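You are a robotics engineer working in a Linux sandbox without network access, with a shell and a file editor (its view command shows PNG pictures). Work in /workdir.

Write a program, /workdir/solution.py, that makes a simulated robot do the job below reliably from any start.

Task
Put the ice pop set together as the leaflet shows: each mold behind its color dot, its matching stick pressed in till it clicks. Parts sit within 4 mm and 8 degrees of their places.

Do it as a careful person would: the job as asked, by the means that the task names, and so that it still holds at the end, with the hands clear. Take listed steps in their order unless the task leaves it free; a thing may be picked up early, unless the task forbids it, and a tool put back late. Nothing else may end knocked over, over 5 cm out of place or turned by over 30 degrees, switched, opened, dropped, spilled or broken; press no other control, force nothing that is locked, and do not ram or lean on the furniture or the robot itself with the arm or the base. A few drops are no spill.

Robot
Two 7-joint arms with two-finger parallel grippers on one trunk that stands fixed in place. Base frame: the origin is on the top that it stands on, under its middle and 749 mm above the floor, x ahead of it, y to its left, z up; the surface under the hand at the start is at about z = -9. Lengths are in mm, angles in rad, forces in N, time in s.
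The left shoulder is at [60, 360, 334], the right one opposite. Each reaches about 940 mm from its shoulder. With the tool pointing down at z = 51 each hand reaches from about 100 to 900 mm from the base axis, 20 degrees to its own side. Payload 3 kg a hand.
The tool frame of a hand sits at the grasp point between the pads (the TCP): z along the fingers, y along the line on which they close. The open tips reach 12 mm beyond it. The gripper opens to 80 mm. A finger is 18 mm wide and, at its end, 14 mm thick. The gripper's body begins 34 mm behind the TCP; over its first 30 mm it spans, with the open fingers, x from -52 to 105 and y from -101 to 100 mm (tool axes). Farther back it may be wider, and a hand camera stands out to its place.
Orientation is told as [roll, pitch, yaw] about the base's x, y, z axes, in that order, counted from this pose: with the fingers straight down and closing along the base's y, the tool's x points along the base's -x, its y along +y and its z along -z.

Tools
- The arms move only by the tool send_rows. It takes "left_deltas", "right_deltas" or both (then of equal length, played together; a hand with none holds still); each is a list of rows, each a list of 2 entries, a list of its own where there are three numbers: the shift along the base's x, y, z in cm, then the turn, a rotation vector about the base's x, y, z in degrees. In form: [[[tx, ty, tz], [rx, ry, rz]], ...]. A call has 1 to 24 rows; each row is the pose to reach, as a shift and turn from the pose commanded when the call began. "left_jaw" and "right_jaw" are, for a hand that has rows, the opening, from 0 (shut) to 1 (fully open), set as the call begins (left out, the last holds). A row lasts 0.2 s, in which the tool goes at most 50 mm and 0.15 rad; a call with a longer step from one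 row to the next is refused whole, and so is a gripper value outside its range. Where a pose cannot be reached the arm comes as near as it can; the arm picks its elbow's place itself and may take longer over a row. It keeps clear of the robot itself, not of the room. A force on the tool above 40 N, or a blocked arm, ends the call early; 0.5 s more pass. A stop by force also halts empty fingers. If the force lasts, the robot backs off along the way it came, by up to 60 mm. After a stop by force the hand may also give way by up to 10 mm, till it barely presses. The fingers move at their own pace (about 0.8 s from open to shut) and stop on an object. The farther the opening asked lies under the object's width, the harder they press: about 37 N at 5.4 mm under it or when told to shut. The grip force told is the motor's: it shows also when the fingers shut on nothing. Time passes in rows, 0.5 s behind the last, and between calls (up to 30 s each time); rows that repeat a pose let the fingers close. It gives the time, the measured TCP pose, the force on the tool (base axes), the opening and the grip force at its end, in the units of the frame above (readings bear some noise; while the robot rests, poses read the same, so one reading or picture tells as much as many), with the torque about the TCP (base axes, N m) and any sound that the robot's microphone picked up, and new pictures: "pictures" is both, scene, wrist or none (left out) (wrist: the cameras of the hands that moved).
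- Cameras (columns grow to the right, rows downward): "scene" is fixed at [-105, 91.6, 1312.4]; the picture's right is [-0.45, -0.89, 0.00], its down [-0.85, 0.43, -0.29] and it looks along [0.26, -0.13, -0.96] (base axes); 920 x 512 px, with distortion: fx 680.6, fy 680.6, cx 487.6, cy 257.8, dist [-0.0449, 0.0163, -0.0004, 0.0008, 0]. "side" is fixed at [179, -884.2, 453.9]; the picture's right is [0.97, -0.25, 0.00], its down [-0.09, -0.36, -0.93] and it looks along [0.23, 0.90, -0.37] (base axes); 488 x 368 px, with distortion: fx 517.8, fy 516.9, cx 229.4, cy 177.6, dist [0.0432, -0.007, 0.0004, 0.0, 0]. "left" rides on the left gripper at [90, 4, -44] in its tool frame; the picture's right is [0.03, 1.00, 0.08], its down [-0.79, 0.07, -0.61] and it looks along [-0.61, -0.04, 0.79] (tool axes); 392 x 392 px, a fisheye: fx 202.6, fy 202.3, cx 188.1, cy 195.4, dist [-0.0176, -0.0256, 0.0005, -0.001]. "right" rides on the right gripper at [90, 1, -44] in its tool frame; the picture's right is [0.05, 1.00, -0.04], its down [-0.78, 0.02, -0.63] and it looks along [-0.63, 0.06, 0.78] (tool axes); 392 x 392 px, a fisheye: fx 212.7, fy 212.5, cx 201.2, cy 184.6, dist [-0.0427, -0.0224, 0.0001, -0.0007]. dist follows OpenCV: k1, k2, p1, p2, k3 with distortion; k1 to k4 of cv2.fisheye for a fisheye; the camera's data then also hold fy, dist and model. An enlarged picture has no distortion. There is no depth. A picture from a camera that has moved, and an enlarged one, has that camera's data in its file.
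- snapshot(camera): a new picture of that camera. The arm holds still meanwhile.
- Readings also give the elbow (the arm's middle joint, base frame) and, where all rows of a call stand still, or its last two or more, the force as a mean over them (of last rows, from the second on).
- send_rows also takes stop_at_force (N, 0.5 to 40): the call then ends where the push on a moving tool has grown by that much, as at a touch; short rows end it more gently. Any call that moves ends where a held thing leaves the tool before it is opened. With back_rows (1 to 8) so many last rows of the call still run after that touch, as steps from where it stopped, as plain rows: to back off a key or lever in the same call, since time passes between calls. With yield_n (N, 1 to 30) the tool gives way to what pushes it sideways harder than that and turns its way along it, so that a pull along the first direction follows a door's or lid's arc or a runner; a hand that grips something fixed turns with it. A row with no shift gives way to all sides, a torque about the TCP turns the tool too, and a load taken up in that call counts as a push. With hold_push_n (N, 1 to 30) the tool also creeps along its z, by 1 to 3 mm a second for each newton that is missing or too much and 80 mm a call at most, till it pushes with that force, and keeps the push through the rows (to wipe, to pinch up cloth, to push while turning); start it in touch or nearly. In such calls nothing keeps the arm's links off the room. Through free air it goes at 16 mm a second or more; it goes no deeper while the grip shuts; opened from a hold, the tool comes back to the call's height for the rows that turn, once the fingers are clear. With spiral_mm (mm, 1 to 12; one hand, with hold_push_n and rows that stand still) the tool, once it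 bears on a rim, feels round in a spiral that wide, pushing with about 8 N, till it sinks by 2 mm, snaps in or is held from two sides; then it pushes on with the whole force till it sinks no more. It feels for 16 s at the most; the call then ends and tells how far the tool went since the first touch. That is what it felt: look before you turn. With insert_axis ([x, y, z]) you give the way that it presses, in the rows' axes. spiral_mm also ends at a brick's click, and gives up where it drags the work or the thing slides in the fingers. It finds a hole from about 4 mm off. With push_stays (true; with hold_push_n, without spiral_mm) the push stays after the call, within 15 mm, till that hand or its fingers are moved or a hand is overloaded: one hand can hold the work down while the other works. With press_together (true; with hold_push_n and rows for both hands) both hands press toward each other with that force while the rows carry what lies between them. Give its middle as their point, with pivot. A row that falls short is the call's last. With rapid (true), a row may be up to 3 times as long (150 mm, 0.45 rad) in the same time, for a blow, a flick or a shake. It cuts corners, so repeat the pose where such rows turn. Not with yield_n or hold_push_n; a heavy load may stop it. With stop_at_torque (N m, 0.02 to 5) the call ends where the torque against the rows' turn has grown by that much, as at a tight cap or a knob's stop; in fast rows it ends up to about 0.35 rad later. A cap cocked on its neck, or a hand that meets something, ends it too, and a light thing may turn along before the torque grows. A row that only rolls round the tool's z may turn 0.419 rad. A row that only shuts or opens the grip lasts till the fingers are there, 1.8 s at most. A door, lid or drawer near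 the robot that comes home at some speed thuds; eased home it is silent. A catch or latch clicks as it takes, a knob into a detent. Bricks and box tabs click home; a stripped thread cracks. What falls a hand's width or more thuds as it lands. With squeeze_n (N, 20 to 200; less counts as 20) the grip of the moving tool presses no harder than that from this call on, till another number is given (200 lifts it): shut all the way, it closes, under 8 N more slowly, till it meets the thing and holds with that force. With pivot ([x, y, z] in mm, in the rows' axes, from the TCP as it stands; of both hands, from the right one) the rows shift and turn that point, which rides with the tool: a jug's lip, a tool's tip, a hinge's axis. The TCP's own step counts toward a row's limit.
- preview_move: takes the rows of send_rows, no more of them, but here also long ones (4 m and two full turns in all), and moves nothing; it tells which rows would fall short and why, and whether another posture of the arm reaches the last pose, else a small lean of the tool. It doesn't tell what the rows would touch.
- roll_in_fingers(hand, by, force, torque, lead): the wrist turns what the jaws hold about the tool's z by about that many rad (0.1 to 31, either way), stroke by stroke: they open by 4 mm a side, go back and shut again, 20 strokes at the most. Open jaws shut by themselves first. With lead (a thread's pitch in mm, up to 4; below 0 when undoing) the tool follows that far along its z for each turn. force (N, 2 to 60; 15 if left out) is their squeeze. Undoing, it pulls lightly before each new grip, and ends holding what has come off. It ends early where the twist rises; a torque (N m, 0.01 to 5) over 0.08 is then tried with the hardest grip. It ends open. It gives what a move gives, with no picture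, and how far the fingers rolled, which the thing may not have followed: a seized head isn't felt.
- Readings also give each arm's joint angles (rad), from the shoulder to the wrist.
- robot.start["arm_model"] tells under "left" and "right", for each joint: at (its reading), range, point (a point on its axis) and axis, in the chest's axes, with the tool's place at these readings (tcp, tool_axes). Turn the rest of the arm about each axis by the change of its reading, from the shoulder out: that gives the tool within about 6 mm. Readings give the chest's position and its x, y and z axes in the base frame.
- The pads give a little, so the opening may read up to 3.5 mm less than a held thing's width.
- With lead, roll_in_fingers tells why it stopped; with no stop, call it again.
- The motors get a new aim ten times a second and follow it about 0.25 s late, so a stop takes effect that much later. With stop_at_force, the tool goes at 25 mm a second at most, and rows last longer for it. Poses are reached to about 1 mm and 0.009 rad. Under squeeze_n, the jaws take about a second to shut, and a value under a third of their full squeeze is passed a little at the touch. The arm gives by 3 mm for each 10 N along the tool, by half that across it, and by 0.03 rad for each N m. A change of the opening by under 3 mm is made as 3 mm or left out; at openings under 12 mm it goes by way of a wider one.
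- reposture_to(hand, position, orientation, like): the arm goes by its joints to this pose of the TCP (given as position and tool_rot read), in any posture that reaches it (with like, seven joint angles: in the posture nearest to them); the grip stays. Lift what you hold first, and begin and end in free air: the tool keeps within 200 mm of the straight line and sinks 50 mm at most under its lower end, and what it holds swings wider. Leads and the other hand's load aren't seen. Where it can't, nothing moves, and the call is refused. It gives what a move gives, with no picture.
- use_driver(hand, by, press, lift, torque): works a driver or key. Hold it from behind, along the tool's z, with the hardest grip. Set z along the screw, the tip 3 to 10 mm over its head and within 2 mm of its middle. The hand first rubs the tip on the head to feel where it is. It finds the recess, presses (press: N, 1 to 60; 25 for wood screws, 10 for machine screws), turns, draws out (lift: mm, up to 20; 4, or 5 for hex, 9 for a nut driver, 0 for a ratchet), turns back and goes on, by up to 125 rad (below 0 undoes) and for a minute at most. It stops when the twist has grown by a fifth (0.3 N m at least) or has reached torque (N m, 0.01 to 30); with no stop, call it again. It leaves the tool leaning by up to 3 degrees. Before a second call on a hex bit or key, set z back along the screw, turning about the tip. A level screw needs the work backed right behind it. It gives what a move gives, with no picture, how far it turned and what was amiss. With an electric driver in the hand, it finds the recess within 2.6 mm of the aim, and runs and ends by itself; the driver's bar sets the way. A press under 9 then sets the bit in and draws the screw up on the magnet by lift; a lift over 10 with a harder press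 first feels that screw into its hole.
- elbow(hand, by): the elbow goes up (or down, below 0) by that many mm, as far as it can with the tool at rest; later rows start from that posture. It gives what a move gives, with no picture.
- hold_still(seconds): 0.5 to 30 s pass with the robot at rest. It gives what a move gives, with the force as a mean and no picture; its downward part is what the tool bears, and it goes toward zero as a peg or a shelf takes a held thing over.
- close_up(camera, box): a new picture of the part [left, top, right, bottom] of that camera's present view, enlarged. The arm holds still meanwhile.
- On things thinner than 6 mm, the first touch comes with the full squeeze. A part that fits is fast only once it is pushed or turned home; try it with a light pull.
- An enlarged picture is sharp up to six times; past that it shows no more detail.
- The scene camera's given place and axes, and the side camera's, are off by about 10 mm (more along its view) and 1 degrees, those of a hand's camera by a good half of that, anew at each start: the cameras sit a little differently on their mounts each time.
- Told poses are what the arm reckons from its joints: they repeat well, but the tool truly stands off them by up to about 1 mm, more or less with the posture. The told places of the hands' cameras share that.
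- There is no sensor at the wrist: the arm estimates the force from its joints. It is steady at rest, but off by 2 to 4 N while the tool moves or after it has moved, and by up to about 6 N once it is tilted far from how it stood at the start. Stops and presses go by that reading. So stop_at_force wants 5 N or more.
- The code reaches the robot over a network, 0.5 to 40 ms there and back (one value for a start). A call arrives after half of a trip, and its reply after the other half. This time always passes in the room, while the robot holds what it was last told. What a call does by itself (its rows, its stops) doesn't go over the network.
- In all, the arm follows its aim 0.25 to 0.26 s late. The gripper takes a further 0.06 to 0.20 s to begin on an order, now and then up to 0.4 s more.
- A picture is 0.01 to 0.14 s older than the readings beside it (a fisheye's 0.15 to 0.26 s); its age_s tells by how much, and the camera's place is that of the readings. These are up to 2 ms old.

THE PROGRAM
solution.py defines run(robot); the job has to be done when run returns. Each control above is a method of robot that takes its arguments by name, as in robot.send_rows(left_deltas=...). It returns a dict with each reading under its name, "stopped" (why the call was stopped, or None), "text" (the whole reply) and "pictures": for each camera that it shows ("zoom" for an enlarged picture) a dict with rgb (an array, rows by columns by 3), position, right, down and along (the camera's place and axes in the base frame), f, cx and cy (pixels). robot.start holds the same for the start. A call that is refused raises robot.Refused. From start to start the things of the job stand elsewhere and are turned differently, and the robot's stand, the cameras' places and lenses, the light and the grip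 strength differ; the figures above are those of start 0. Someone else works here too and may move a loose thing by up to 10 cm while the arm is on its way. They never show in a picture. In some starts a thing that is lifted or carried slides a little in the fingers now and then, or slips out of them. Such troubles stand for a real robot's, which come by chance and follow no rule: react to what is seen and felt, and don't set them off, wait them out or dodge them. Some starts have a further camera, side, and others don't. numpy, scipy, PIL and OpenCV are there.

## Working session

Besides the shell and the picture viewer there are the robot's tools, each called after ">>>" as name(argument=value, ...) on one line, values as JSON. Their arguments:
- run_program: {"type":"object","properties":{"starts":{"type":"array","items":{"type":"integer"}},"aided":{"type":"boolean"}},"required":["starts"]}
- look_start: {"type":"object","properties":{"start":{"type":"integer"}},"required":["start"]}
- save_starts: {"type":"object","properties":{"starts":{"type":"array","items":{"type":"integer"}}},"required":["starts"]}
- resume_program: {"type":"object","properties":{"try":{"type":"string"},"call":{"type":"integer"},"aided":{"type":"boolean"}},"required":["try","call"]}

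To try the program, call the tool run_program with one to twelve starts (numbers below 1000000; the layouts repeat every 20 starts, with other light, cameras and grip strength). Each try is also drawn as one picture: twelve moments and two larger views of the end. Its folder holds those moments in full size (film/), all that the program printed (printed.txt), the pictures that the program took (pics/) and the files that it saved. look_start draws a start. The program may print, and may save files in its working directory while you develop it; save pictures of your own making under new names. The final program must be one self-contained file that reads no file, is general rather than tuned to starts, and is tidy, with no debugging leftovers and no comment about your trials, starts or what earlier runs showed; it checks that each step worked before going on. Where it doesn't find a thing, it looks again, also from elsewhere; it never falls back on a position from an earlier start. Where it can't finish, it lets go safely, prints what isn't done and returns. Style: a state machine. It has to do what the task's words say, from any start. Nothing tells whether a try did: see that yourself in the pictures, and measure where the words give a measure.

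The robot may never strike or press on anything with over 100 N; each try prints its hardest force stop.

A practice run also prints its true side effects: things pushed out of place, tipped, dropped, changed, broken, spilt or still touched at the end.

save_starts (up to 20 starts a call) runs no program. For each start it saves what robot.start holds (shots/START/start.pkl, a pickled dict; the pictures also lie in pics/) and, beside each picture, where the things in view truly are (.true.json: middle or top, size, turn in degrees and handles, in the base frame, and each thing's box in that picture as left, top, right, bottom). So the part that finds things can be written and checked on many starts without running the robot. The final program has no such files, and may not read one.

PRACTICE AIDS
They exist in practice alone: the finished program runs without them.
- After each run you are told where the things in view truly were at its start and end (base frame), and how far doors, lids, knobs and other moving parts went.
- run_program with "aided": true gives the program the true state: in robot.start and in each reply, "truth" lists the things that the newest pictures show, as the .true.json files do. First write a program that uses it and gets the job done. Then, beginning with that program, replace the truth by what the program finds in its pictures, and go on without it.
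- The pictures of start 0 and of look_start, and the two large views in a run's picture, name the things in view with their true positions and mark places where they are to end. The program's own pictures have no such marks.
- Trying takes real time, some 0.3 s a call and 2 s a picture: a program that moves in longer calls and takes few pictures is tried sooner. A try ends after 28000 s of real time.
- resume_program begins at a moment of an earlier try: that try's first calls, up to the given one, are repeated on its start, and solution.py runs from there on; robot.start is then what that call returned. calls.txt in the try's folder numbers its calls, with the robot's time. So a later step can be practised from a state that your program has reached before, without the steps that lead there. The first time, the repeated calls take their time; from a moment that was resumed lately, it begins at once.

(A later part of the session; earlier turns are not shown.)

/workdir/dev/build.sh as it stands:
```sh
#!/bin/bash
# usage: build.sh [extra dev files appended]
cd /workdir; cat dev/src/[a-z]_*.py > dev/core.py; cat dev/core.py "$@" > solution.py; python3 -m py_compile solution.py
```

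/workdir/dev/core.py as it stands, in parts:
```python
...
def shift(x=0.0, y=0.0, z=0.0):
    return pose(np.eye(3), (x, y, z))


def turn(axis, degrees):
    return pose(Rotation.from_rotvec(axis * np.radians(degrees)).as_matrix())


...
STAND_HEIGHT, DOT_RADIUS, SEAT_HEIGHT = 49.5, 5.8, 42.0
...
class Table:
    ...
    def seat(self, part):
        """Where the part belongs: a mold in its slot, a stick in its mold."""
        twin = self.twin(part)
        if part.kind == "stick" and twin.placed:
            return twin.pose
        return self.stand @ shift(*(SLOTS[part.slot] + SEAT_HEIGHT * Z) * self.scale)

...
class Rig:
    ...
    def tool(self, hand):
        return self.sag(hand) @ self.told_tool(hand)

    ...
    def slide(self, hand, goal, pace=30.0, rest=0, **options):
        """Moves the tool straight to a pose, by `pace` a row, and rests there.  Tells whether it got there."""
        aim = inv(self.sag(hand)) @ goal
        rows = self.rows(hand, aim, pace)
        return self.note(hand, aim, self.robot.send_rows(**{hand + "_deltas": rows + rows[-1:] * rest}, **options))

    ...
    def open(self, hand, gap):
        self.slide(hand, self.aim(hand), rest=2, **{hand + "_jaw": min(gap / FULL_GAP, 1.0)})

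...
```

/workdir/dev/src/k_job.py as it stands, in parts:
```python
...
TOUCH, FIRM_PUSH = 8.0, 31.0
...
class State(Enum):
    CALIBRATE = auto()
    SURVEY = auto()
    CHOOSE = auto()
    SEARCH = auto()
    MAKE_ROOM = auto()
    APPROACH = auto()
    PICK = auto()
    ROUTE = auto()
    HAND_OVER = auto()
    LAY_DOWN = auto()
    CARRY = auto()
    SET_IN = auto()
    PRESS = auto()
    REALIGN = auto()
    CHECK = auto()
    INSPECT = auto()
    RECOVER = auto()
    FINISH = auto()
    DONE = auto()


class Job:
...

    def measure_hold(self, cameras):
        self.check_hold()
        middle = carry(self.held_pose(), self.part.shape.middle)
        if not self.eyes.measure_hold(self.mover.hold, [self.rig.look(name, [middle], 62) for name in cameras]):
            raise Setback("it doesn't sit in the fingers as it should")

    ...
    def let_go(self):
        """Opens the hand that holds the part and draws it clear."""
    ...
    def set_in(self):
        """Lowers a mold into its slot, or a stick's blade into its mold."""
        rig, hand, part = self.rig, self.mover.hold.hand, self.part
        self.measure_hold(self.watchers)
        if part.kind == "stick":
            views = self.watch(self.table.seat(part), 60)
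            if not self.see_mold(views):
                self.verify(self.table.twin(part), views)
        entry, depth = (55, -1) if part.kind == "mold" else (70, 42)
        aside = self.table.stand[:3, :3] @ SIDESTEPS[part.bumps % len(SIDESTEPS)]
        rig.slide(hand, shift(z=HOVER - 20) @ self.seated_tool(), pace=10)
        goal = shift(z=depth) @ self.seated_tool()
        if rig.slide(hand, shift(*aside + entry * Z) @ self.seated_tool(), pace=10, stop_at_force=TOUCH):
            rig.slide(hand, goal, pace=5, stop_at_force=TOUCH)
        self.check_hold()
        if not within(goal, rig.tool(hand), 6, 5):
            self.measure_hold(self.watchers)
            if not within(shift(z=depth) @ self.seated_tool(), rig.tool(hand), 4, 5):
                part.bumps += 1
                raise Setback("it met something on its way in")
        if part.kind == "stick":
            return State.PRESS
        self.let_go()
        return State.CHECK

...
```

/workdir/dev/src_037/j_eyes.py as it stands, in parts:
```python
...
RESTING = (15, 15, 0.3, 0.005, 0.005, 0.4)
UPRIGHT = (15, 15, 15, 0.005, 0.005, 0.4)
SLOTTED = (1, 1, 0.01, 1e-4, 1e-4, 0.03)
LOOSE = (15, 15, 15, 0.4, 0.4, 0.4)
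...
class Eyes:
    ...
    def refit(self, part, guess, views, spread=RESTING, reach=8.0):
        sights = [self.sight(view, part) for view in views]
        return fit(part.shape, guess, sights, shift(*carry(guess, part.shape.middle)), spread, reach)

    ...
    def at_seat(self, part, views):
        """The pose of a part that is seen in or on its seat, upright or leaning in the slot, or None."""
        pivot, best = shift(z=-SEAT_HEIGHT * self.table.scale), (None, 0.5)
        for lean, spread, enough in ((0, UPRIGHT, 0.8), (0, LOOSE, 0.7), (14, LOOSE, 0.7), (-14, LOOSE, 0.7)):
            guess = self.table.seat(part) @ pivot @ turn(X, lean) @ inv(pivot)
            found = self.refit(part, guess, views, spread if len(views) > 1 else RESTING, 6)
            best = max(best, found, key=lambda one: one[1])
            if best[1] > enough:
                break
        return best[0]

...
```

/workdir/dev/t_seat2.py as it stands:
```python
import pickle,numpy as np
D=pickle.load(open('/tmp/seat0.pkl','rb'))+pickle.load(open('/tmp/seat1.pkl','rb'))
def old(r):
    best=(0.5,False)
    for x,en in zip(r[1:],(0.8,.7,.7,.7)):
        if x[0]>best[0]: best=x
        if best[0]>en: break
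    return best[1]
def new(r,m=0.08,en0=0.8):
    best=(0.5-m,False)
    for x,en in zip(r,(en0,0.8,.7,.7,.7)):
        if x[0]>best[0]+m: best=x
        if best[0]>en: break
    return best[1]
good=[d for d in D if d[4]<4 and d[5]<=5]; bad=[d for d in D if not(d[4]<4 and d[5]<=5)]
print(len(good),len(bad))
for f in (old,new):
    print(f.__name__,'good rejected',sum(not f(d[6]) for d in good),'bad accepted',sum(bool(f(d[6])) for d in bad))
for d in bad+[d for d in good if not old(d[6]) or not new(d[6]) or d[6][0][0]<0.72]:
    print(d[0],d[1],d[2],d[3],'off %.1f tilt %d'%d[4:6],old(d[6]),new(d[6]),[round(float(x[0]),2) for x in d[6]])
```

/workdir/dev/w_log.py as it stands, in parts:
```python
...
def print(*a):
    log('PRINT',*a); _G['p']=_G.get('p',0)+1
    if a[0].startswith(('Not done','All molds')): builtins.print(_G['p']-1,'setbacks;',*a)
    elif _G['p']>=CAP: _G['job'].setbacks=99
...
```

```bash
cd /workdir/dev; cat >> t_seat2.py <<'E'
def new2(r,m=0.08):
    best=(0.5-m,False)
    for x in r:
        if x[0]>best[0]+m: best=x
    return best[1]
print('NEW2 good rejected',[(d[0],d[1]) for d in good if not new2(d[6])],'bad accepted',[(d[0],d[1],d[4],d[5]) for d in bad if new2(d[6])])
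E
python3 t_seat2.py | tail -1
cd /workdir; cat > solution.py <<'E'
import numpy as np
def tr(robot,o):
    print('gap',o['right_finger_gap'],'F',o['right_wrist_force'],o['right_grasp_force'],[l for l in o['text'].splitlines() if l.startswith('heard')],end=' ')
    robot.close_up(camera='right',box=[130,130,280,280])
    o=robot.close_up(camera='left',box=[110,60,270,220])
    for t in o.get('truth') or []:
        if t['name']=='green ice pop mold': print(t['centre'],t['yaw'],t.get('tilt'))
def run(robot):
    tr(robot,robot.start)
    for g in (33,38,44,51):
        tr(robot,robot.send_rows(right_deltas=[[[0,0,0],[0,0,0]]]*3,right_jaw=g/80))
E
grep -B14 "== CHECK orange mold" runs/021_start40/log.txt | head -18 | cut -c1-170
```

```text
NEW2 good rejected [('022_start49', 'green mold')] bad accepted [('017_start28', 'green stick', np.float64(4.199254803664984), 0), ('027_start93', 'blue mold', np.float64(0.6229174150503309), 6)]
 234.5 == HAND_OVER orange mold call 173
 245.7   hold left [41, 42] [0.63, 0.65, 0.51, 0.25, 0.54, 0.63, 0.63, 0.63, 0.67, 0.58] [ 4.5 -0.   0.3] [0.7 6.9 2.6] ERR [-0.4  3.1 -1.4] tilt 55/51
 251.3     send right [339.9  -6.5 236.4] off [0.4 1.1 1.5] gap 27.6 F [0.8 5.6 2.8]   
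 252.4     send right [339.8  -6.4 236.3] off [0.3 1.2 1.4] gap 27.6 F [0.7 5.2 3.3]   
 256.7   hold right [43, 44] [0.84] [-1.6 -1.1 -3.5] [ 4.   2.8 -0.6] ERR [-0.3 -0.6  0. ] tilt 53/53
 256.7 == ROUTE orange mold call 189
 256.7 == CARRY orange mold call 189
 270.1   watch True [ 120.  -249.5 -199. ]
 271.0   stand 45 True [0.8] [310.2 -37.9  40.6] -167.7 ('TRUE', [311.0, -37.0], -168.0)
 271.0 == SET_IN orange mold call 198
 271.0   hold right [47, 48] [0.98] [-1.1 -1.5 -3.5] [3.7 2.7 0. ] ERR [-0.6 -0.8  0.4] tilt 0/0
 272.0     send right [318.3 -69.2 178.3] off [-0.3  0.3 -0.5] gap 26.8 F [-0.6 -0.1  1.2]   
 274.5     send right [318.1 -69.4 128.6] off [-0.5  0.  -0.2] gap 26.8 F [-1.9  0.   1.1]   
 277.4     send right [318.5 -69.2  72.6] off [-0.2  0.2 -0.1] gap 26.8 F [-0.9 -0.3  0.6]   
 281.1 == CHECK orange mold call 206
--
 567.8 == HAND_OVER orange mold call 414
 576.4   hold left [100, 101] [0.62, 0.62, 0.68, 0.25, 0.58, 0.62, 0.62, 0.61, 0.44, 0.57] [ 0.4 -0.   0.4] [ 3.2 -0.8  0.3] ERR [-0.4 -1.5 -0.3] tilt 49/51
```

>>> resume_program(try="037_start119", call=326, aided=true)

```text
start 119: the program ran to its end; ended at 561 s after 14 calls; force stops 0; side effects: ip mold green is still touched; picture: runs/043_start119/film.png
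truly, at the start (base frame, mm): ice pop stand middle [402.0, -37.0, 23.0], turned 92.0 degrees; red ice pop mold middle [262.0, 248.0, 14.0], turned 92.0 degrees; orange ice pop mold middle [256.0, 167.0, 14.0], turned -96.0 degrees; yellow ice pop mold middle [400.0, 344.0, 14.0], turned -58.0 degrees; green ice pop mold middle [405.0, 166.0, 14.0], turned -127.0 degrees; blue ice pop mold middle [402.0, 253.0, 14.0], turned 88.0 degrees; purple ice pop mold middle [259.0, 334.0, 14.0], turned 92.0 degrees; red ice pop stick middle [296.0, -301.0, 64.0], turned -84.0 degrees; orange ice pop stick middle [390.0, -364.0, 64.0], turned -84.0 degrees; yellow ice pop stick middle [382.0, -291.0, 64.0], turned 112.0 degrees; green ice pop stick middle [288.0, -228.0, 64.0], turned 96.0 degrees; blue ice pop stick middle [304.0, -374.0, 64.0], turned -68.0 degrees; purple ice pop stick middle [374.0, -218.0, 64.0], turned 101.0 degrees; mold tray middle [326.0, 250.0, 4.0], turned -88.0 degrees; leaflet middle [595.0, -15.0, 130.0], turned -89.0 degrees; bamboo drying board middle [339.0, -296.0, 32.0], turned -84.0 degrees
truly, at the end (base frame, mm): ice pop stand middle [402.0, -37.0, 23.0], turned 92.0 degrees; red ice pop mold middle [370.0, -110.0, 48.0], turned 92.0 degrees; orange ice pop mold middle [368.0, -38.0, 48.0], turned 91.0 degrees; yellow ice pop mold middle [366.0, 33.0, 48.0], turned 91.0 degrees; green ice pop mold middle [439.0, -109.0, 52.0], turned 92.0 degrees; blue ice pop mold middle [436.0, -36.0, 48.0], turned 92.0 degrees; purple ice pop mold middle [259.0, 334.0, 14.0], turned 92.0 degrees; red ice pop stick middle [296.0, -301.0, 64.0], turned -84.0 degrees; orange ice pop stick middle [390.0, -364.0, 64.0], turned -84.0 degrees; yellow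 ice pop stick middle [382.0, -291.0, 64.0], turned 112.0 degrees; green ice pop stick middle [288.0, -228.0, 64.0], turned 96.0 degrees; blue ice pop stick middle [304.0, -374.0, 64.0], turned -68.0 degrees; purple ice pop stick middle [374.0, -218.0, 64.0], turned 101.0 degrees; leaflet middle [595.0, -15.0, 130.0], turned -89.0 degrees; bamboo drying board middle [339.0, -296.0, 32.0], turned -84.0 degrees; mold tray middle [326.0, 250.0, 4.0], turned -88.0 degrees
gap 28.9 F [-0.5, 0.5, 1.8] 20.5 [] [438.0, -107.0, 50.0] 90.0 1
gap 32.6 F [0.0, 0.0, 1.6] 0.1 [] [439.0, -109.0, 50.0] 92.0 2
gap 37.7 F [-0.2, 0.1, 1.5] 0.1 [] [439.0, -109.0, 50.0] 92.0 5
gap 43.9 F [-0.2, 0.1, 1.7] 0.1 [] [439.0, -109.0, 51.0] 92.0 9
gap 50.7 F [-0.3, 0.2, 1.4] 0.1 [] [439.0, -109.0, 52.0] 92.0 12
```

```bash
cd /workdir; cp dev/solution_037.py solution.py; python3 - <<'E'
import glob,cv2,numpy as np
ps=sorted(glob.glob('runs/043_start119/pics/*_zoom.png'))[-10:]
ps=[ps[i] for i in (0,4,8,1,5,9)]
ims=[cv2.resize(cv2.imread(p),(480,480)) for p in ps]
cv2.imwrite('dev/v.jpg',np.vstack([np.hstack(ims[:3]),np.hstack(ims[3:])]))
E
```

```text
(no output)
```

View /workdir/dev/v.jpg

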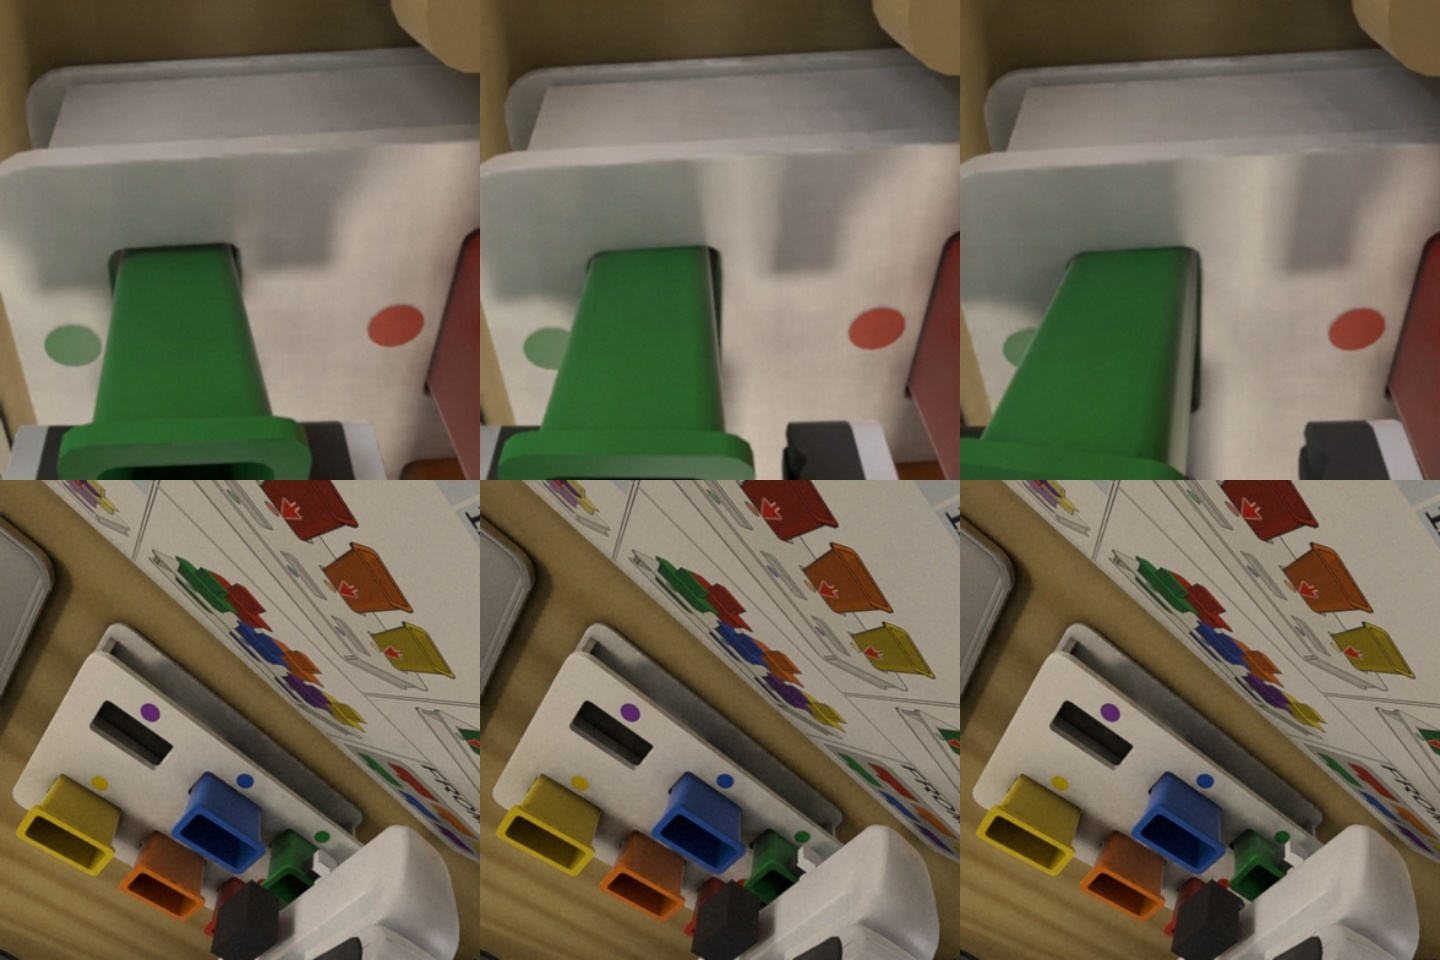

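```bash
cd /workdir; cat > solution.py <<'E'
import numpy as np
def tr(robot,o,tag):
    print(tag,'z',o['right_position'][2],'gap',o['right_finger_gap'],'F',o['right_wrist_force'],o['stopped'],end=' ')
    o=robot.close_up(camera='left',box=[150,120,290,260])
    for t in o.get('truth') or []:
        if t['name']=='green ice pop mold': print(t['centre'],t['yaw'],t.get('tilt'))
def run(robot):
    Z=[0,0,0]
    tr(robot,robot.send_rows(right_deltas=[[Z,Z]]*3,right_jaw=37/80),'open')
    for k in range(3): tr(robot,robot.send_rows(right_deltas=[[[0,0,-0.2],Z]]),'down')
    tr(robot,robot.send_rows(right_deltas=[[Z,Z]]*3,right_jaw=51/80),'open')
    tr(robot,robot.send_rows(right_deltas=[[[0,0,1],Z],[[0,0,2.6],Z]]),'up')
    tr(robot,robot.send_rows(right_deltas=[[[0,0,3],Z]]),'up')
E
```

```text
(no output)
```

>>> resume_program(try="037_start119", call=326, aided=true)

```text
start 119: the program ran to its end; ended at 562 s after 14 calls; force stops 0; side effects: none; picture: runs/044_start119/film.png
truly, at the start (base frame, mm): ice pop stand middle [402.0, -37.0, 23.0], turned 92.0 degrees; red ice pop mold middle [262.0, 248.0, 14.0], turned 92.0 degrees; orange ice pop mold middle [256.0, 167.0, 14.0], turned -96.0 degrees; yellow ice pop mold middle [400.0, 344.0, 14.0], turned -58.0 degrees; green ice pop mold middle [405.0, 166.0, 14.0], turned -127.0 degrees; blue ice pop mold middle [402.0, 253.0, 14.0], turned 88.0 degrees; purple ice pop mold middle [259.0, 334.0, 14.0], turned 92.0 degrees; red ice pop stick middle [296.0, -301.0, 64.0], turned -84.0 degrees; orange ice pop stick middle [390.0, -364.0, 64.0], turned -84.0 degrees; yellow ice pop stick middle [382.0, -291.0, 64.0], turned 112.0 degrees; green ice pop stick middle [288.0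, -228.0, 64.0], turned 96.0 degrees; blue ice pop stick middle [304.0, -374.0, 64.0], turned -68.0 degrees; purple ice pop stick middle [374.0, -218.0, 64.0], turned 101.0 degrees; mold tray middle [326.0, 250.0, 4.0], turned -88.0 degrees; leaflet middle [595.0, -15.0, 130.0], turned -89.0 degrees; bamboo drying board middle [339.0, -296.0, 32.0], turned -84.0 degrees
truly, at the end (base frame, mm): ice pop stand middle [402.0, -37.0, 23.0], turned 92.0 degrees; red ice pop mold middle [370.0, -110.0, 48.0], turned 92.0 degrees; orange ice pop mold middle [368.0, -38.0, 48.0], turned 91.0 degrees; yellow ice pop mold middle [366.0, 33.0, 48.0], turned 91.0 degrees; green ice pop mold middle [437.0, -109.0, 48.0], turned 92.0 degrees; blue ice pop mold middle [436.0, -36.0, 48.0], turned 92.0 degrees; purple ice pop mold middle [259.0, 334.0, 14.0], turned 92.0 degrees; red ice pop stick middle [296.0, -301.0, 64.0], turned -84.0 degrees; orange ice pop stick middle [390.0, -364.0, 64.0], turned -84.0 degrees; yellow ice pop stick middle [382.0, -291.0, 64.0], turned 112.0 degrees; green ice pop stick middle [288.0, -228.0, 64.0], turned 96.0 degrees; blue ice pop stick middle [304.0, -374.0, 64.0], turned -68.0 degrees; purple ice pop stick middle [374.0, -218.0, 64.0], turned 101.0 degrees; leaflet middle [595.0, -15.0, 130.0], turned -89.0 degrees; bamboo drying board middle [339.0, -296.0, 32.0], turned -84.0 degrees; mold tray middle [326.0, 250.0, 4.0], turned -88.0 degrees
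open z 85.0 gap 36.7 F [-0.2, 0.2, 1.3] None [439.0, -109.0, 50.0] 92.0 4
down z 82.9 gap 36.7 F [0.0, -0.1, 1.4] None [437.0, -109.0, 48.0] 92.0 0
down z 81.4 gap 36.7 F [-0.3, -0.3, 1.4] None [437.0, -109.0, 48.0] 92.0 0
down z 79.5 gap 36.7 F [0.2, 0.1, 1.2] None [437.0, -109.0, 48.0] 92.0 0
open z 79.4 gap 50.7 F [0.2, -0.2, 1.0] None [437.0, -109.0, 48.0] 92.0 0
up z 104.4 gap 50.7 F [0.3, -0.5, -0.4] None [437.0, -109.0, 48.0] 92.0 0
up z 135.8 gap 50.7 F [-0.3, 1.4, -0.3] None [437.0, -109.0, 48.0] 92.0 0
```

```bash
cd /workdir/dev; cat sub.py; python3 - <<'E'
import re
p='src/k_job.py'; s=open(p).read()
s=s.replace("    SET_IN = auto()\n","    SET_IN = auto()\n    RELEASE = auto()\n")
old='''        if part.kind == "stick":
            return State.PRESS
        self.let_go()
        return State.CHECK
'''
new='''        return State.RELEASE if part.kind == "mold" else State.PRESS

    def release(self):
        """Lets go of a mold in its slot.  A short stroke down with loose fingers strips its rim off the pads."""
        rig, hold = self.rig, self.mover.hold
        rig.open(hold.hand, hold.grasp.width + 8)
        rig.slide(hold.hand, shift(z=-3) @ rig.tool(hold.hand), stop_at_force=TOUCH)
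        self.let_go()
        return State.CHECK
'''
assert s.count(old)==1; open(p,'w').write(s.replace(old,new))
p='src/j_eyes.py'; s=open(p).read()
a=s.index('        """The pose of a part that is seen in or on its seat'); b=s.index('    def measure_hold')
s=s[:a]+'''        """The pose of a part that is seen in or on its seat, or None.  An odder pose has to fit clearly better."""
        pivot, best = shift(z=-SEAT_HEIGHT * self.table.scale), (None, 0.42)
        for lean, spread in ((0, SLOTTED), (0, UPRIGHT), (0, LOOSE), (14, LOOSE), (-14, LOOSE)):
            guess = self.table.seat(part) @ pivot @ turn(X, lean) @ inv(pivot)
            found = self.refit(part, guess, views, spread if len(views) > 1 else np.minimum(spread, RESTING), 6)
            if found[1] > best[1] + 0.08:
                best = found
        return best[0]

'''+s[b:]
open(p,'w').write(s)
E
cd /workdir; awk '{d=$2-p; p=$2; if ($2>560) printf "%s", ($4=="send_rows"? sprintf(" %.1f",d) : $4=="close_up"? (q=="close_up"?"":sprintf("\n%d c",$1)) : " R"); q=$4}' runs/037_start110/calls.txt | awk 'NF>14'
```

```text
def sub(f,a,b):
    f='/workdir/dev/src/'+f if '/' not in f else f
    s=open(f).read(); assert s.count(a)==1,(f,s.count(a),a); open(f,'w').write(s.replace(a,b))
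def between(f,a,b,new):
    f='/workdir/dev/src/'+f if '/' not in f else f
    s=open(f).read(); i=s.index(a); j=s.index(b,i+1) if b else len(s); open(f,'w').write(s[:i]+new+s[j:])
405 c 1.2 1.9 1.8 1.7 0.9 1.0 0.9 0.9 0.9 0.9 0.9 0.9 1.0 0.9 0.9 0.9 0.9 0.9 0.9 0.9 0.9 1.0 0.9 1.5 0.9 1.5
457 c 1.2 1.9 1.7 1.8 0.9 0.9 0.9 0.9 1.0 0.9 0.9 0.9 0.9 0.9 0.9 0.9 0.9 1.0 0.9 0.9 0.9 0.9 0.9 1.3 1.0 1.5
511 c 1.1 1.9 1.8 1.7 0.9 0.9 0.9 0.9 0.9 0.9 1.0 0.9 0.9 0.9 0.9 0.9 0.9 0.9 1.0 0.9 0.9 0.9 0.9 1.5 0.9 1.6
568 c 1.2 1.9 1.7 1.8 0.9 0.9 0.9 0.9 0.9 1.0 0.9 0.9 0.9 0.9 0.9 0.9 0.9 0.9 0.9 1.0 0.9 0.9 0.9 1.5 1.1 1.5
620 c 1.2 1.9 1.7 1.8 0.9 0.9 1.0 0.9 0.9 0.9 0.9 0.9 0.9 1.0 0.9 0.9 0.9 0.9 0.9 0.9 0.9 1.0 0.9 1.3 1.1 1.5
673 c 1.2 1.9 1.7 1.8 0.9 0.9 0.9 0.9 1.0 0.9 0.9 0.9 0.9 0.9 0.9 0.9 0.9 1.0 0.9 0.9 0.9 0.9 0.9 1.4 0.9 1.5
```

```bash
cd /workdir; cat dev/solution_037.py dev/w_log.py > solution.py
```

```text
(no output)
```

>>> run_program(starts=[110], aided=true)

```text
start 110: the program ran to its end; ended at 978 s after 737 calls; force stops 0; side effects: none; picture: runs/045_start110/film.png
truly, at the start (base frame, mm): ice pop stand middle [380.0, -5.0, 17.0], turned 168.0 degrees; red ice pop mold middle [351.0, 283.0, 8.0], turned 76.0 degrees; orange ice pop mold middle [503.0, 320.0, 8.0], turned 58.0 degrees; yellow ice pop mold middle [446.0, 184.0, 8.0], turned -109.0 degrees; green ice pop mold middle [460.0, 259.0, 8.0], turned 61.0 degrees; blue ice pop mold middle [326.0, 215.0, 8.0], turned -105.0 degrees; purple ice pop mold middle [371.0, 365.0, 8.0], turned 76.0 degrees; red ice pop stick middle [229.0, -318.0, 58.0], turned -93.0 degrees; orange ice pop stick middle [342.0, -191.0, 58.0], turned -85.0 degrees; yellow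 ice pop stick middle [314.0, -335.0, 58.0], turned 64.0 degrees; green ice pop stick middle [328.0, -263.0, 58.0], turned -106.0 degrees; blue ice pop stick middle [243.0, -246.0, 58.0], turned 79.0 degrees; purple ice pop stick middle [257.0, -174.0, 58.0], turned -101.0 degrees; leaflet middle [614.0, -24.0, 124.0], turned -103.0 degrees; bamboo drying board middle [285.0, -255.0, 26.0], turned -101.0 degrees; mold tray middle [412.0, 268.0, -2.0], turned -104.0 degrees
truly, at the end (base frame, mm): ice pop stand middle [380.0, -5.0, 17.0], turned 168.0 degrees; red ice pop mold middle [444.0, -52.0, 42.0], turned -12.0 degrees; orange ice pop mold middle [373.0, -37.0, 42.0], turned -12.0 degrees; yellow ice pop mold middle [303.0, -22.0, 42.0], turned -12.0 degrees; green ice pop mold middle [457.0, 14.0, 42.0], turned -12.0 degrees; blue ice pop mold middle [387.0, 29.0, 42.0], turned -12.0 degrees; purple ice pop mold middle [317.0, 43.0, 42.0], turned -12.0 degrees; red ice pop stick middle [445.0, -52.0, 78.0], turned -11.0 degrees; orange ice pop stick middle [373.0, -37.0, 78.0], turned -12.0 degrees; yellow ice pop stick middle [303.0, -22.0, 78.0], turned 168.0 degrees; green ice pop stick middle [458.0, 14.0, 78.0], turned 168.0 degrees; blue ice pop stick middle [387.0, 29.0, 78.0], turned -12.0 degrees; purple ice pop stick middle [316.0, 43.0, 78.0], turned -13.0 degrees
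0 setbacks; All molds are in the stand and all sticks have clicked.
```

```bash
cd /workdir; dev/build.sh; grep -n -B4 -A3 "NOT REACHED" runs/045_start110/log.txt | cut -c1-260 | head -70
```

```text
265- 607.9     send right [304.2 -23.4 214.2] off [-0.1  0.  -0.6] gap 12.9 F [1.8 0.9 1.2]   
266- 609.8     send right [304.  -23.3 179.3] off [-0.2  0.2 -0.5] gap 12.9 F [1.4 0.7 0.9]   
267- 611.5     send right [304.7 -23.5 151.9] off [ 0.6 -0.   0.1] gap 12.9 F [1.7 1.2 1.4]   
268- 611.5 == PRESS yellow stick call 420
269: 613.4     send right [304.1 -23.8 136. ] off [ 0.  -0.3 22.2] gap 12.9 F [0.5 1.  0.2] NOT REACHED stopped in row 6 (right hand): the force on the tool changed by as much as was asked; the commanded pose now lies on the row's line, as far along as the too
270- 614.3     send right [304.4 -23.5 135.4] off [ 0.4 -0.1  1.4] gap 12.9 F [1.6 0.2 4.4]   
271- 615.2     send right [304.4 -23.1 135.4] off [0.4 0.3 3.4] gap 12.9 F [ 1.1 -1.  10.6]   
272- 616.1     send right [304.1 -22.9 135.2] off [0.1 0.5 5.2] gap 12.9 F [ 1.9 -1.5 14.3]   
--
313- 665.5     send right [373.4 -38.  214.6] off [-0.2 -0.1  0.2] gap 12.9 F [1.4 0.8 1.6]   
314- 667.4     send right [373.6 -37.8 179. ] off [-0.   0.1 -0.4] gap 12.9 F [0.2 1.  0.8]   
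315- 669.1     send right [373.6 -37.8 151.1] off [ 0.1  0.1 -0.3] gap 12.9 F [0.3 0.6 0.8]   
316- 669.1 == PRESS orange stick call 472
317: 670.9     send right [374.  -38.5 136.2] off [ 0.5 -0.7 22.8] gap 12.9 F [1.2 0.9 1.3] NOT REACHED stopped in row 6 (right hand): the force on the tool changed by as much as was asked; the commanded pose now lies on the row's line, as far along as the too
318- 671.8     send right [373.9 -37.3 135.9] off [0.5 0.5 1.7] gap 12.9 F [ 3.2 -0.4  3.3]   
319- 672.7     send right [374.  -37.  135.9] off [0.6 0.8 3.7] gap 12.9 F [ 1.7 -0.9  8.1]   
320- 673.7     send right [374.  -36.6 135.9] off [0.6 1.2 5.7] gap 12.9 F [ 0.3 -2.  12.4]   
--
361- 734.5     send right [444.2 -52.9 213.9] off [-0.1  0.1 -0.4] gap 23.6 F [-0.4 -1.5  0.4]   
362- 736.4     send right [443.9 -52.9 179.3] off [-0.4  0.1 -0. ] gap 23.6 F [ 1.  -1.7 -0.2]   
363- 738.1     send right [444.3 -52.9 151.2] off [ 0.1  0.1 -0.1] gap 23.6 F [ 0.9 -1.7 -1. ]   
364- 738.1 == PRESS red stick call 529
365: 739.5     send right [444.4 -52.7 142.2] off [ 0.2  0.3 28.9] gap 23.6 F [-0.2 -0.9 -0.5] NOT REACHED stopped in row 4 (right hand): the force on the tool changed by as much as was asked; the commanded pose now lies on the row's line, as far along as the 
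366- 740.4     send right [444.  -52.7 140.4] off [-0.2  0.3  0.2] gap 23.6 F [ 0.3 -1.6 -0.6]   
367- 741.4     send right [444.1 -53.  139. ] off [-0.1 -0.   0.8] gap 23.6 F [ 0.5 -1.3  0.8]   
368- 742.3     send right [444.3 -52.6 138.4] off [0.1 0.4 2.2] gap 23.6 F [ 0.4 -1.6  3.7]   
--
412- 803.1     send right [317.9  42.6 215.2] off [ 0.1 -0.2  0.1] gap 12.9 F [2.4 0.9 1.7]   
413- 805.0     send right [318.1  42.8 179.8] off [ 0.3  0.1 -0.3] gap 12.9 F [2.5 0.7 1.7]   
414- 806.7     send right [318.3  42.5 152. ] off [ 0.6 -0.2 -0.1] gap 12.9 F [ 2.2 -0.7  1.3]   
415- 806.7 == PRESS purple stick call 590
416: 808.5     send right [318.1  42.8 136.4] off [ 0.4  0.1 22.3] gap 12.9 F [1.9 0.3 1.5] NOT REACHED stopped in row 6 (right hand): the force on the tool changed by as much as was asked; the commanded pose now lies on the row's line, as far along as the too
417- 809.4     send right [317.8  42.4 135.9] off [ 0.2 -0.3  1.5] gap 12.9 F [4.4 0.  4.2]   
418- 810.3     send right [317.5  42.8 135.9] off [-0.1  0.1  3.5] gap 12.9 F [ 4.9 -0.9  9.7]   
419- 811.2     send right [317.7  43.5 135.9] off [0.1 0.8 5.5] gap 12.9 F [ 3.1 -0.4 15.6]   
--
458- 863.5     send right [387.1  27.7 214.6] off [ 0.2 -0.3  0.2] gap 12.9 F [-3.2  1.3 -0.6]   
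459- 865.4     send right [387.1  27.7 179.7] off [ 0.1 -0.3  0.3] gap 12.9 F [-2.5  2.2 -1.2]   
460- 867.1     send right [386.7  27.7 151.5] off [-0.2 -0.3  0.1] gap 12.9 F [-3.1  1.4  0.2]   
461- 867.1 == PRESS blue stick call 642
462: 868.9     send right [387.2  28.2 135.6] off [ 0.3  0.2 22.2] gap 12.9 F [-2.2  1.2 -1.5] NOT REACHED stopped in row 6 (right hand): the force on the tool changed by as much as was asked; the commanded pose now lies on the row's line, as far along as the 
463- 869.8     send right [387.1  28.2 135.1] off [0.3 0.1 1.5] gap 12.9 F [-1.5  1.1  0.2]   
464- 870.7     send right [387.   27.9 135.1] off [ 0.2 -0.2  3.5] gap 12.9 F [-2.   0.2  7.2]   
465- 871.7     send right [387.4  28.1 134.2] off [0.6 0.  4.6] gap 12.9 F [-1.6  1.   8.9]   
--
503- 923.7     send right [458.3  11.8 213.9] off [ 0.1 -0.4 -0.4] gap 12.9 F [-0.3  0.7 -0.2]   
504- 925.6     send right [458.3  12.2 179.1] off [ 0.2  0.  -0.2] gap 12.9 F [-0.1 -0.8  0. ]   
505- 927.4     send right [458.4  12.7 151.2] off [ 0.3  0.5 -0.1] gap 12.9 F [-0.2  0.9  0.1]   
506- 927.4 == PRESS green stick call 695
507: 929.2     send right [458.6  12.2 135.7] off [ 0.5  0.  22.3] gap 12.9 F [-0.4  0.5 -0.2] NOT REACHED stopped in row 7 (right hand): the force on the tool changed by as much as was asked; the commanded pose now lies on the row's line, as far along as the 
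508- 930.1     send right [457.7  12.5 135.9] off [-0.3  0.3  2.2] gap 12.9 F [-0.1 -0.8  3.2]   
509- 931.0     send right [457.9  12.1 135.8] off [-0.1 -0.1  4.1] gap 12.9 F [-1.7 -0.1  7. ]   
510- 931.9     send right [458.1  12.6 135.3] off [0.1 0.4 5.6] gap 12.9 F [-1.  -1.5 10.7]   
```

```bash
cd /workdir; sed -n 272,290p runs/045_start110/log.txt | cut -c1-150; cmp solution.py dev/core.py && python3 -m py_compile solution.py && awk 'length>120' solution.py | wc -l; diff dev/solution_037.py solution.py; rm -rf dev/src_046; cp -r dev/src dev/src_046; cp solution.py dev/solution_046.py
```

```text
 616.1     send right [304.1 -22.9 135.2] off [0.1 0.5 5.2] gap 12.9 F [ 1.9 -1.5 14.3]   
 617.0     send right [304.2 -22.6 132.3] off [0.2 0.8 4.3] gap 12.9 F [ 0.8 -1.3 11.3]   
 617.9     send right [304.2 -22.6 130.3] off [0.2 0.8 4.3] gap 12.9 F [ 1.1 -1.   9.2]   
 618.8     send right [304.  -22.4 128.3] off [0.  1.  4.3] gap 12.9 F [ 1.7 -0.7  9. ]   
 619.7     send right [304.1 -22.3 126. ] off [0.1 1.1 4. ] gap 12.9 F [ 1.8 -0.8  9.9]   
 620.6     send right [303.8 -22.9 123.6] off [-0.2  0.5  3.6] gap 12.9 F [ 1.7 -0.7  9.1]   
 621.5     send right [303.8 -22.5 121.7] off [-0.2  0.9  3.7] gap 12.9 F [ 0.8 -1.3  9.9]   
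 622.5     send right [303.8 -22.5 120.1] off [-0.2  0.9  4.1] gap 12.9 F [ 1.8 -1.7 10.6]   
 623.4     send right [303.6 -22.3 118.1] off [-0.4  1.1  4.1] gap 12.9 F [ 0.9 -1.8 10.7]   
 624.3     send right [303.6 -22.7 116.2] off [-0.4  0.8  4.2] gap 12.9 F [ 0.8 -1.  10.4]   
 625.2     send right [303.6 -22.4 113.9] off [-0.4  1.1  3.9] gap 12.9 F [ 1.3 -0.8 10.8]   
 626.1     send right [303.7 -22.6 111.9] off [-0.3  0.9  3.9] gap 12.9 F [ 0.6 -1.3 11.6]   
 627.0     send right [303.7 -22.2 110.2] off [-0.3  1.3  4.2] gap 12.9 F [ 1.2 -0.6  9.8]   
 627.9     send right [303.7 -22.4 108. ] off [-0.3  1.1  4. ] gap 12.9 F [2.1 0.4 9.9]   ['heard: snap']
 628.8     send right [303.8 -22.1 107.8] off [-0.2  1.4  5.8] gap 12.9 F [ 1.  -0.7 15.2]   
 629.8     send right [303.8 -21.9 107.7] off [-0.1  1.6  7.7] gap 12.9 F [ 1.4 -1.8 20. ]   
 630.7     send right [304.1 -22.  108.7] off [ 0.3 -0.1  0.5] gap 12.9 F [ 1.  -0.2  1.2]   
 634.8 == CHECK yellow stick call 443
 634.8   refit yellow stick [105, 106] [0.99] [1.6 0.1] ERR [ 0.4  0.5 -0.7] tilt 0/0
0
1457,1459c1457,1459
<         """The pose of a part that is seen in or on its seat, upright or leaning in the slot, or None."""
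<         pivot, best = shift(z=-SEAT_HEIGHT * self.table.scale), (None, 0.5)
<         for lean, spread, enough in ((0, UPRIGHT, 0.8), (0, LOOSE, 0.7), (14, LOOSE, 0.7), (-14, LOOSE, 0.7)):
---
>         """The pose of a part that is seen in or on its seat, or None.  An odder pose has to fit clearly better."""
>         pivot, best = shift(z=-SEAT_HEIGHT * self.table.scale), (None, 0.42)
>         for lean, spread in ((0, SLOTTED), (0, UPRIGHT), (0, LOOSE), (14, LOOSE), (-14, LOOSE)):
1461,1464c1461,1463
<             found = self.refit(part, guess, views, spread if len(views) > 1 else RESTING, 6)
<             best = max(best, found, key=lambda one: one[1])
<             if best[1] > enough:
<                 break
---
>             found = self.refit(part, guess, views, spread if len(views) > 1 else np.minimum(spread, RESTING), 6)
>             if found[1] > best[1] + 0.08:
>                 best = found
1545a1545
>     RELEASE = auto()
2032,2033c2032,2038
<         if part.kind == "stick":
<             return State.PRESS
---
>         return State.RELEASE if part.kind == "mold" else State.PRESS
> 
>     def release(self):
>         """Lets go of a mold in its slot.  A short stroke down with loose fingers strips its rim off the pads."""
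>         rig, hold = self.rig, self.mover.hold
>         rig.open(hold.hand, hold.grasp.width + 8)
>         rig.slide(hold.hand, shift(z=-3) @ rig.tool(hold.hand), stop_at_force=TOUCH)
```

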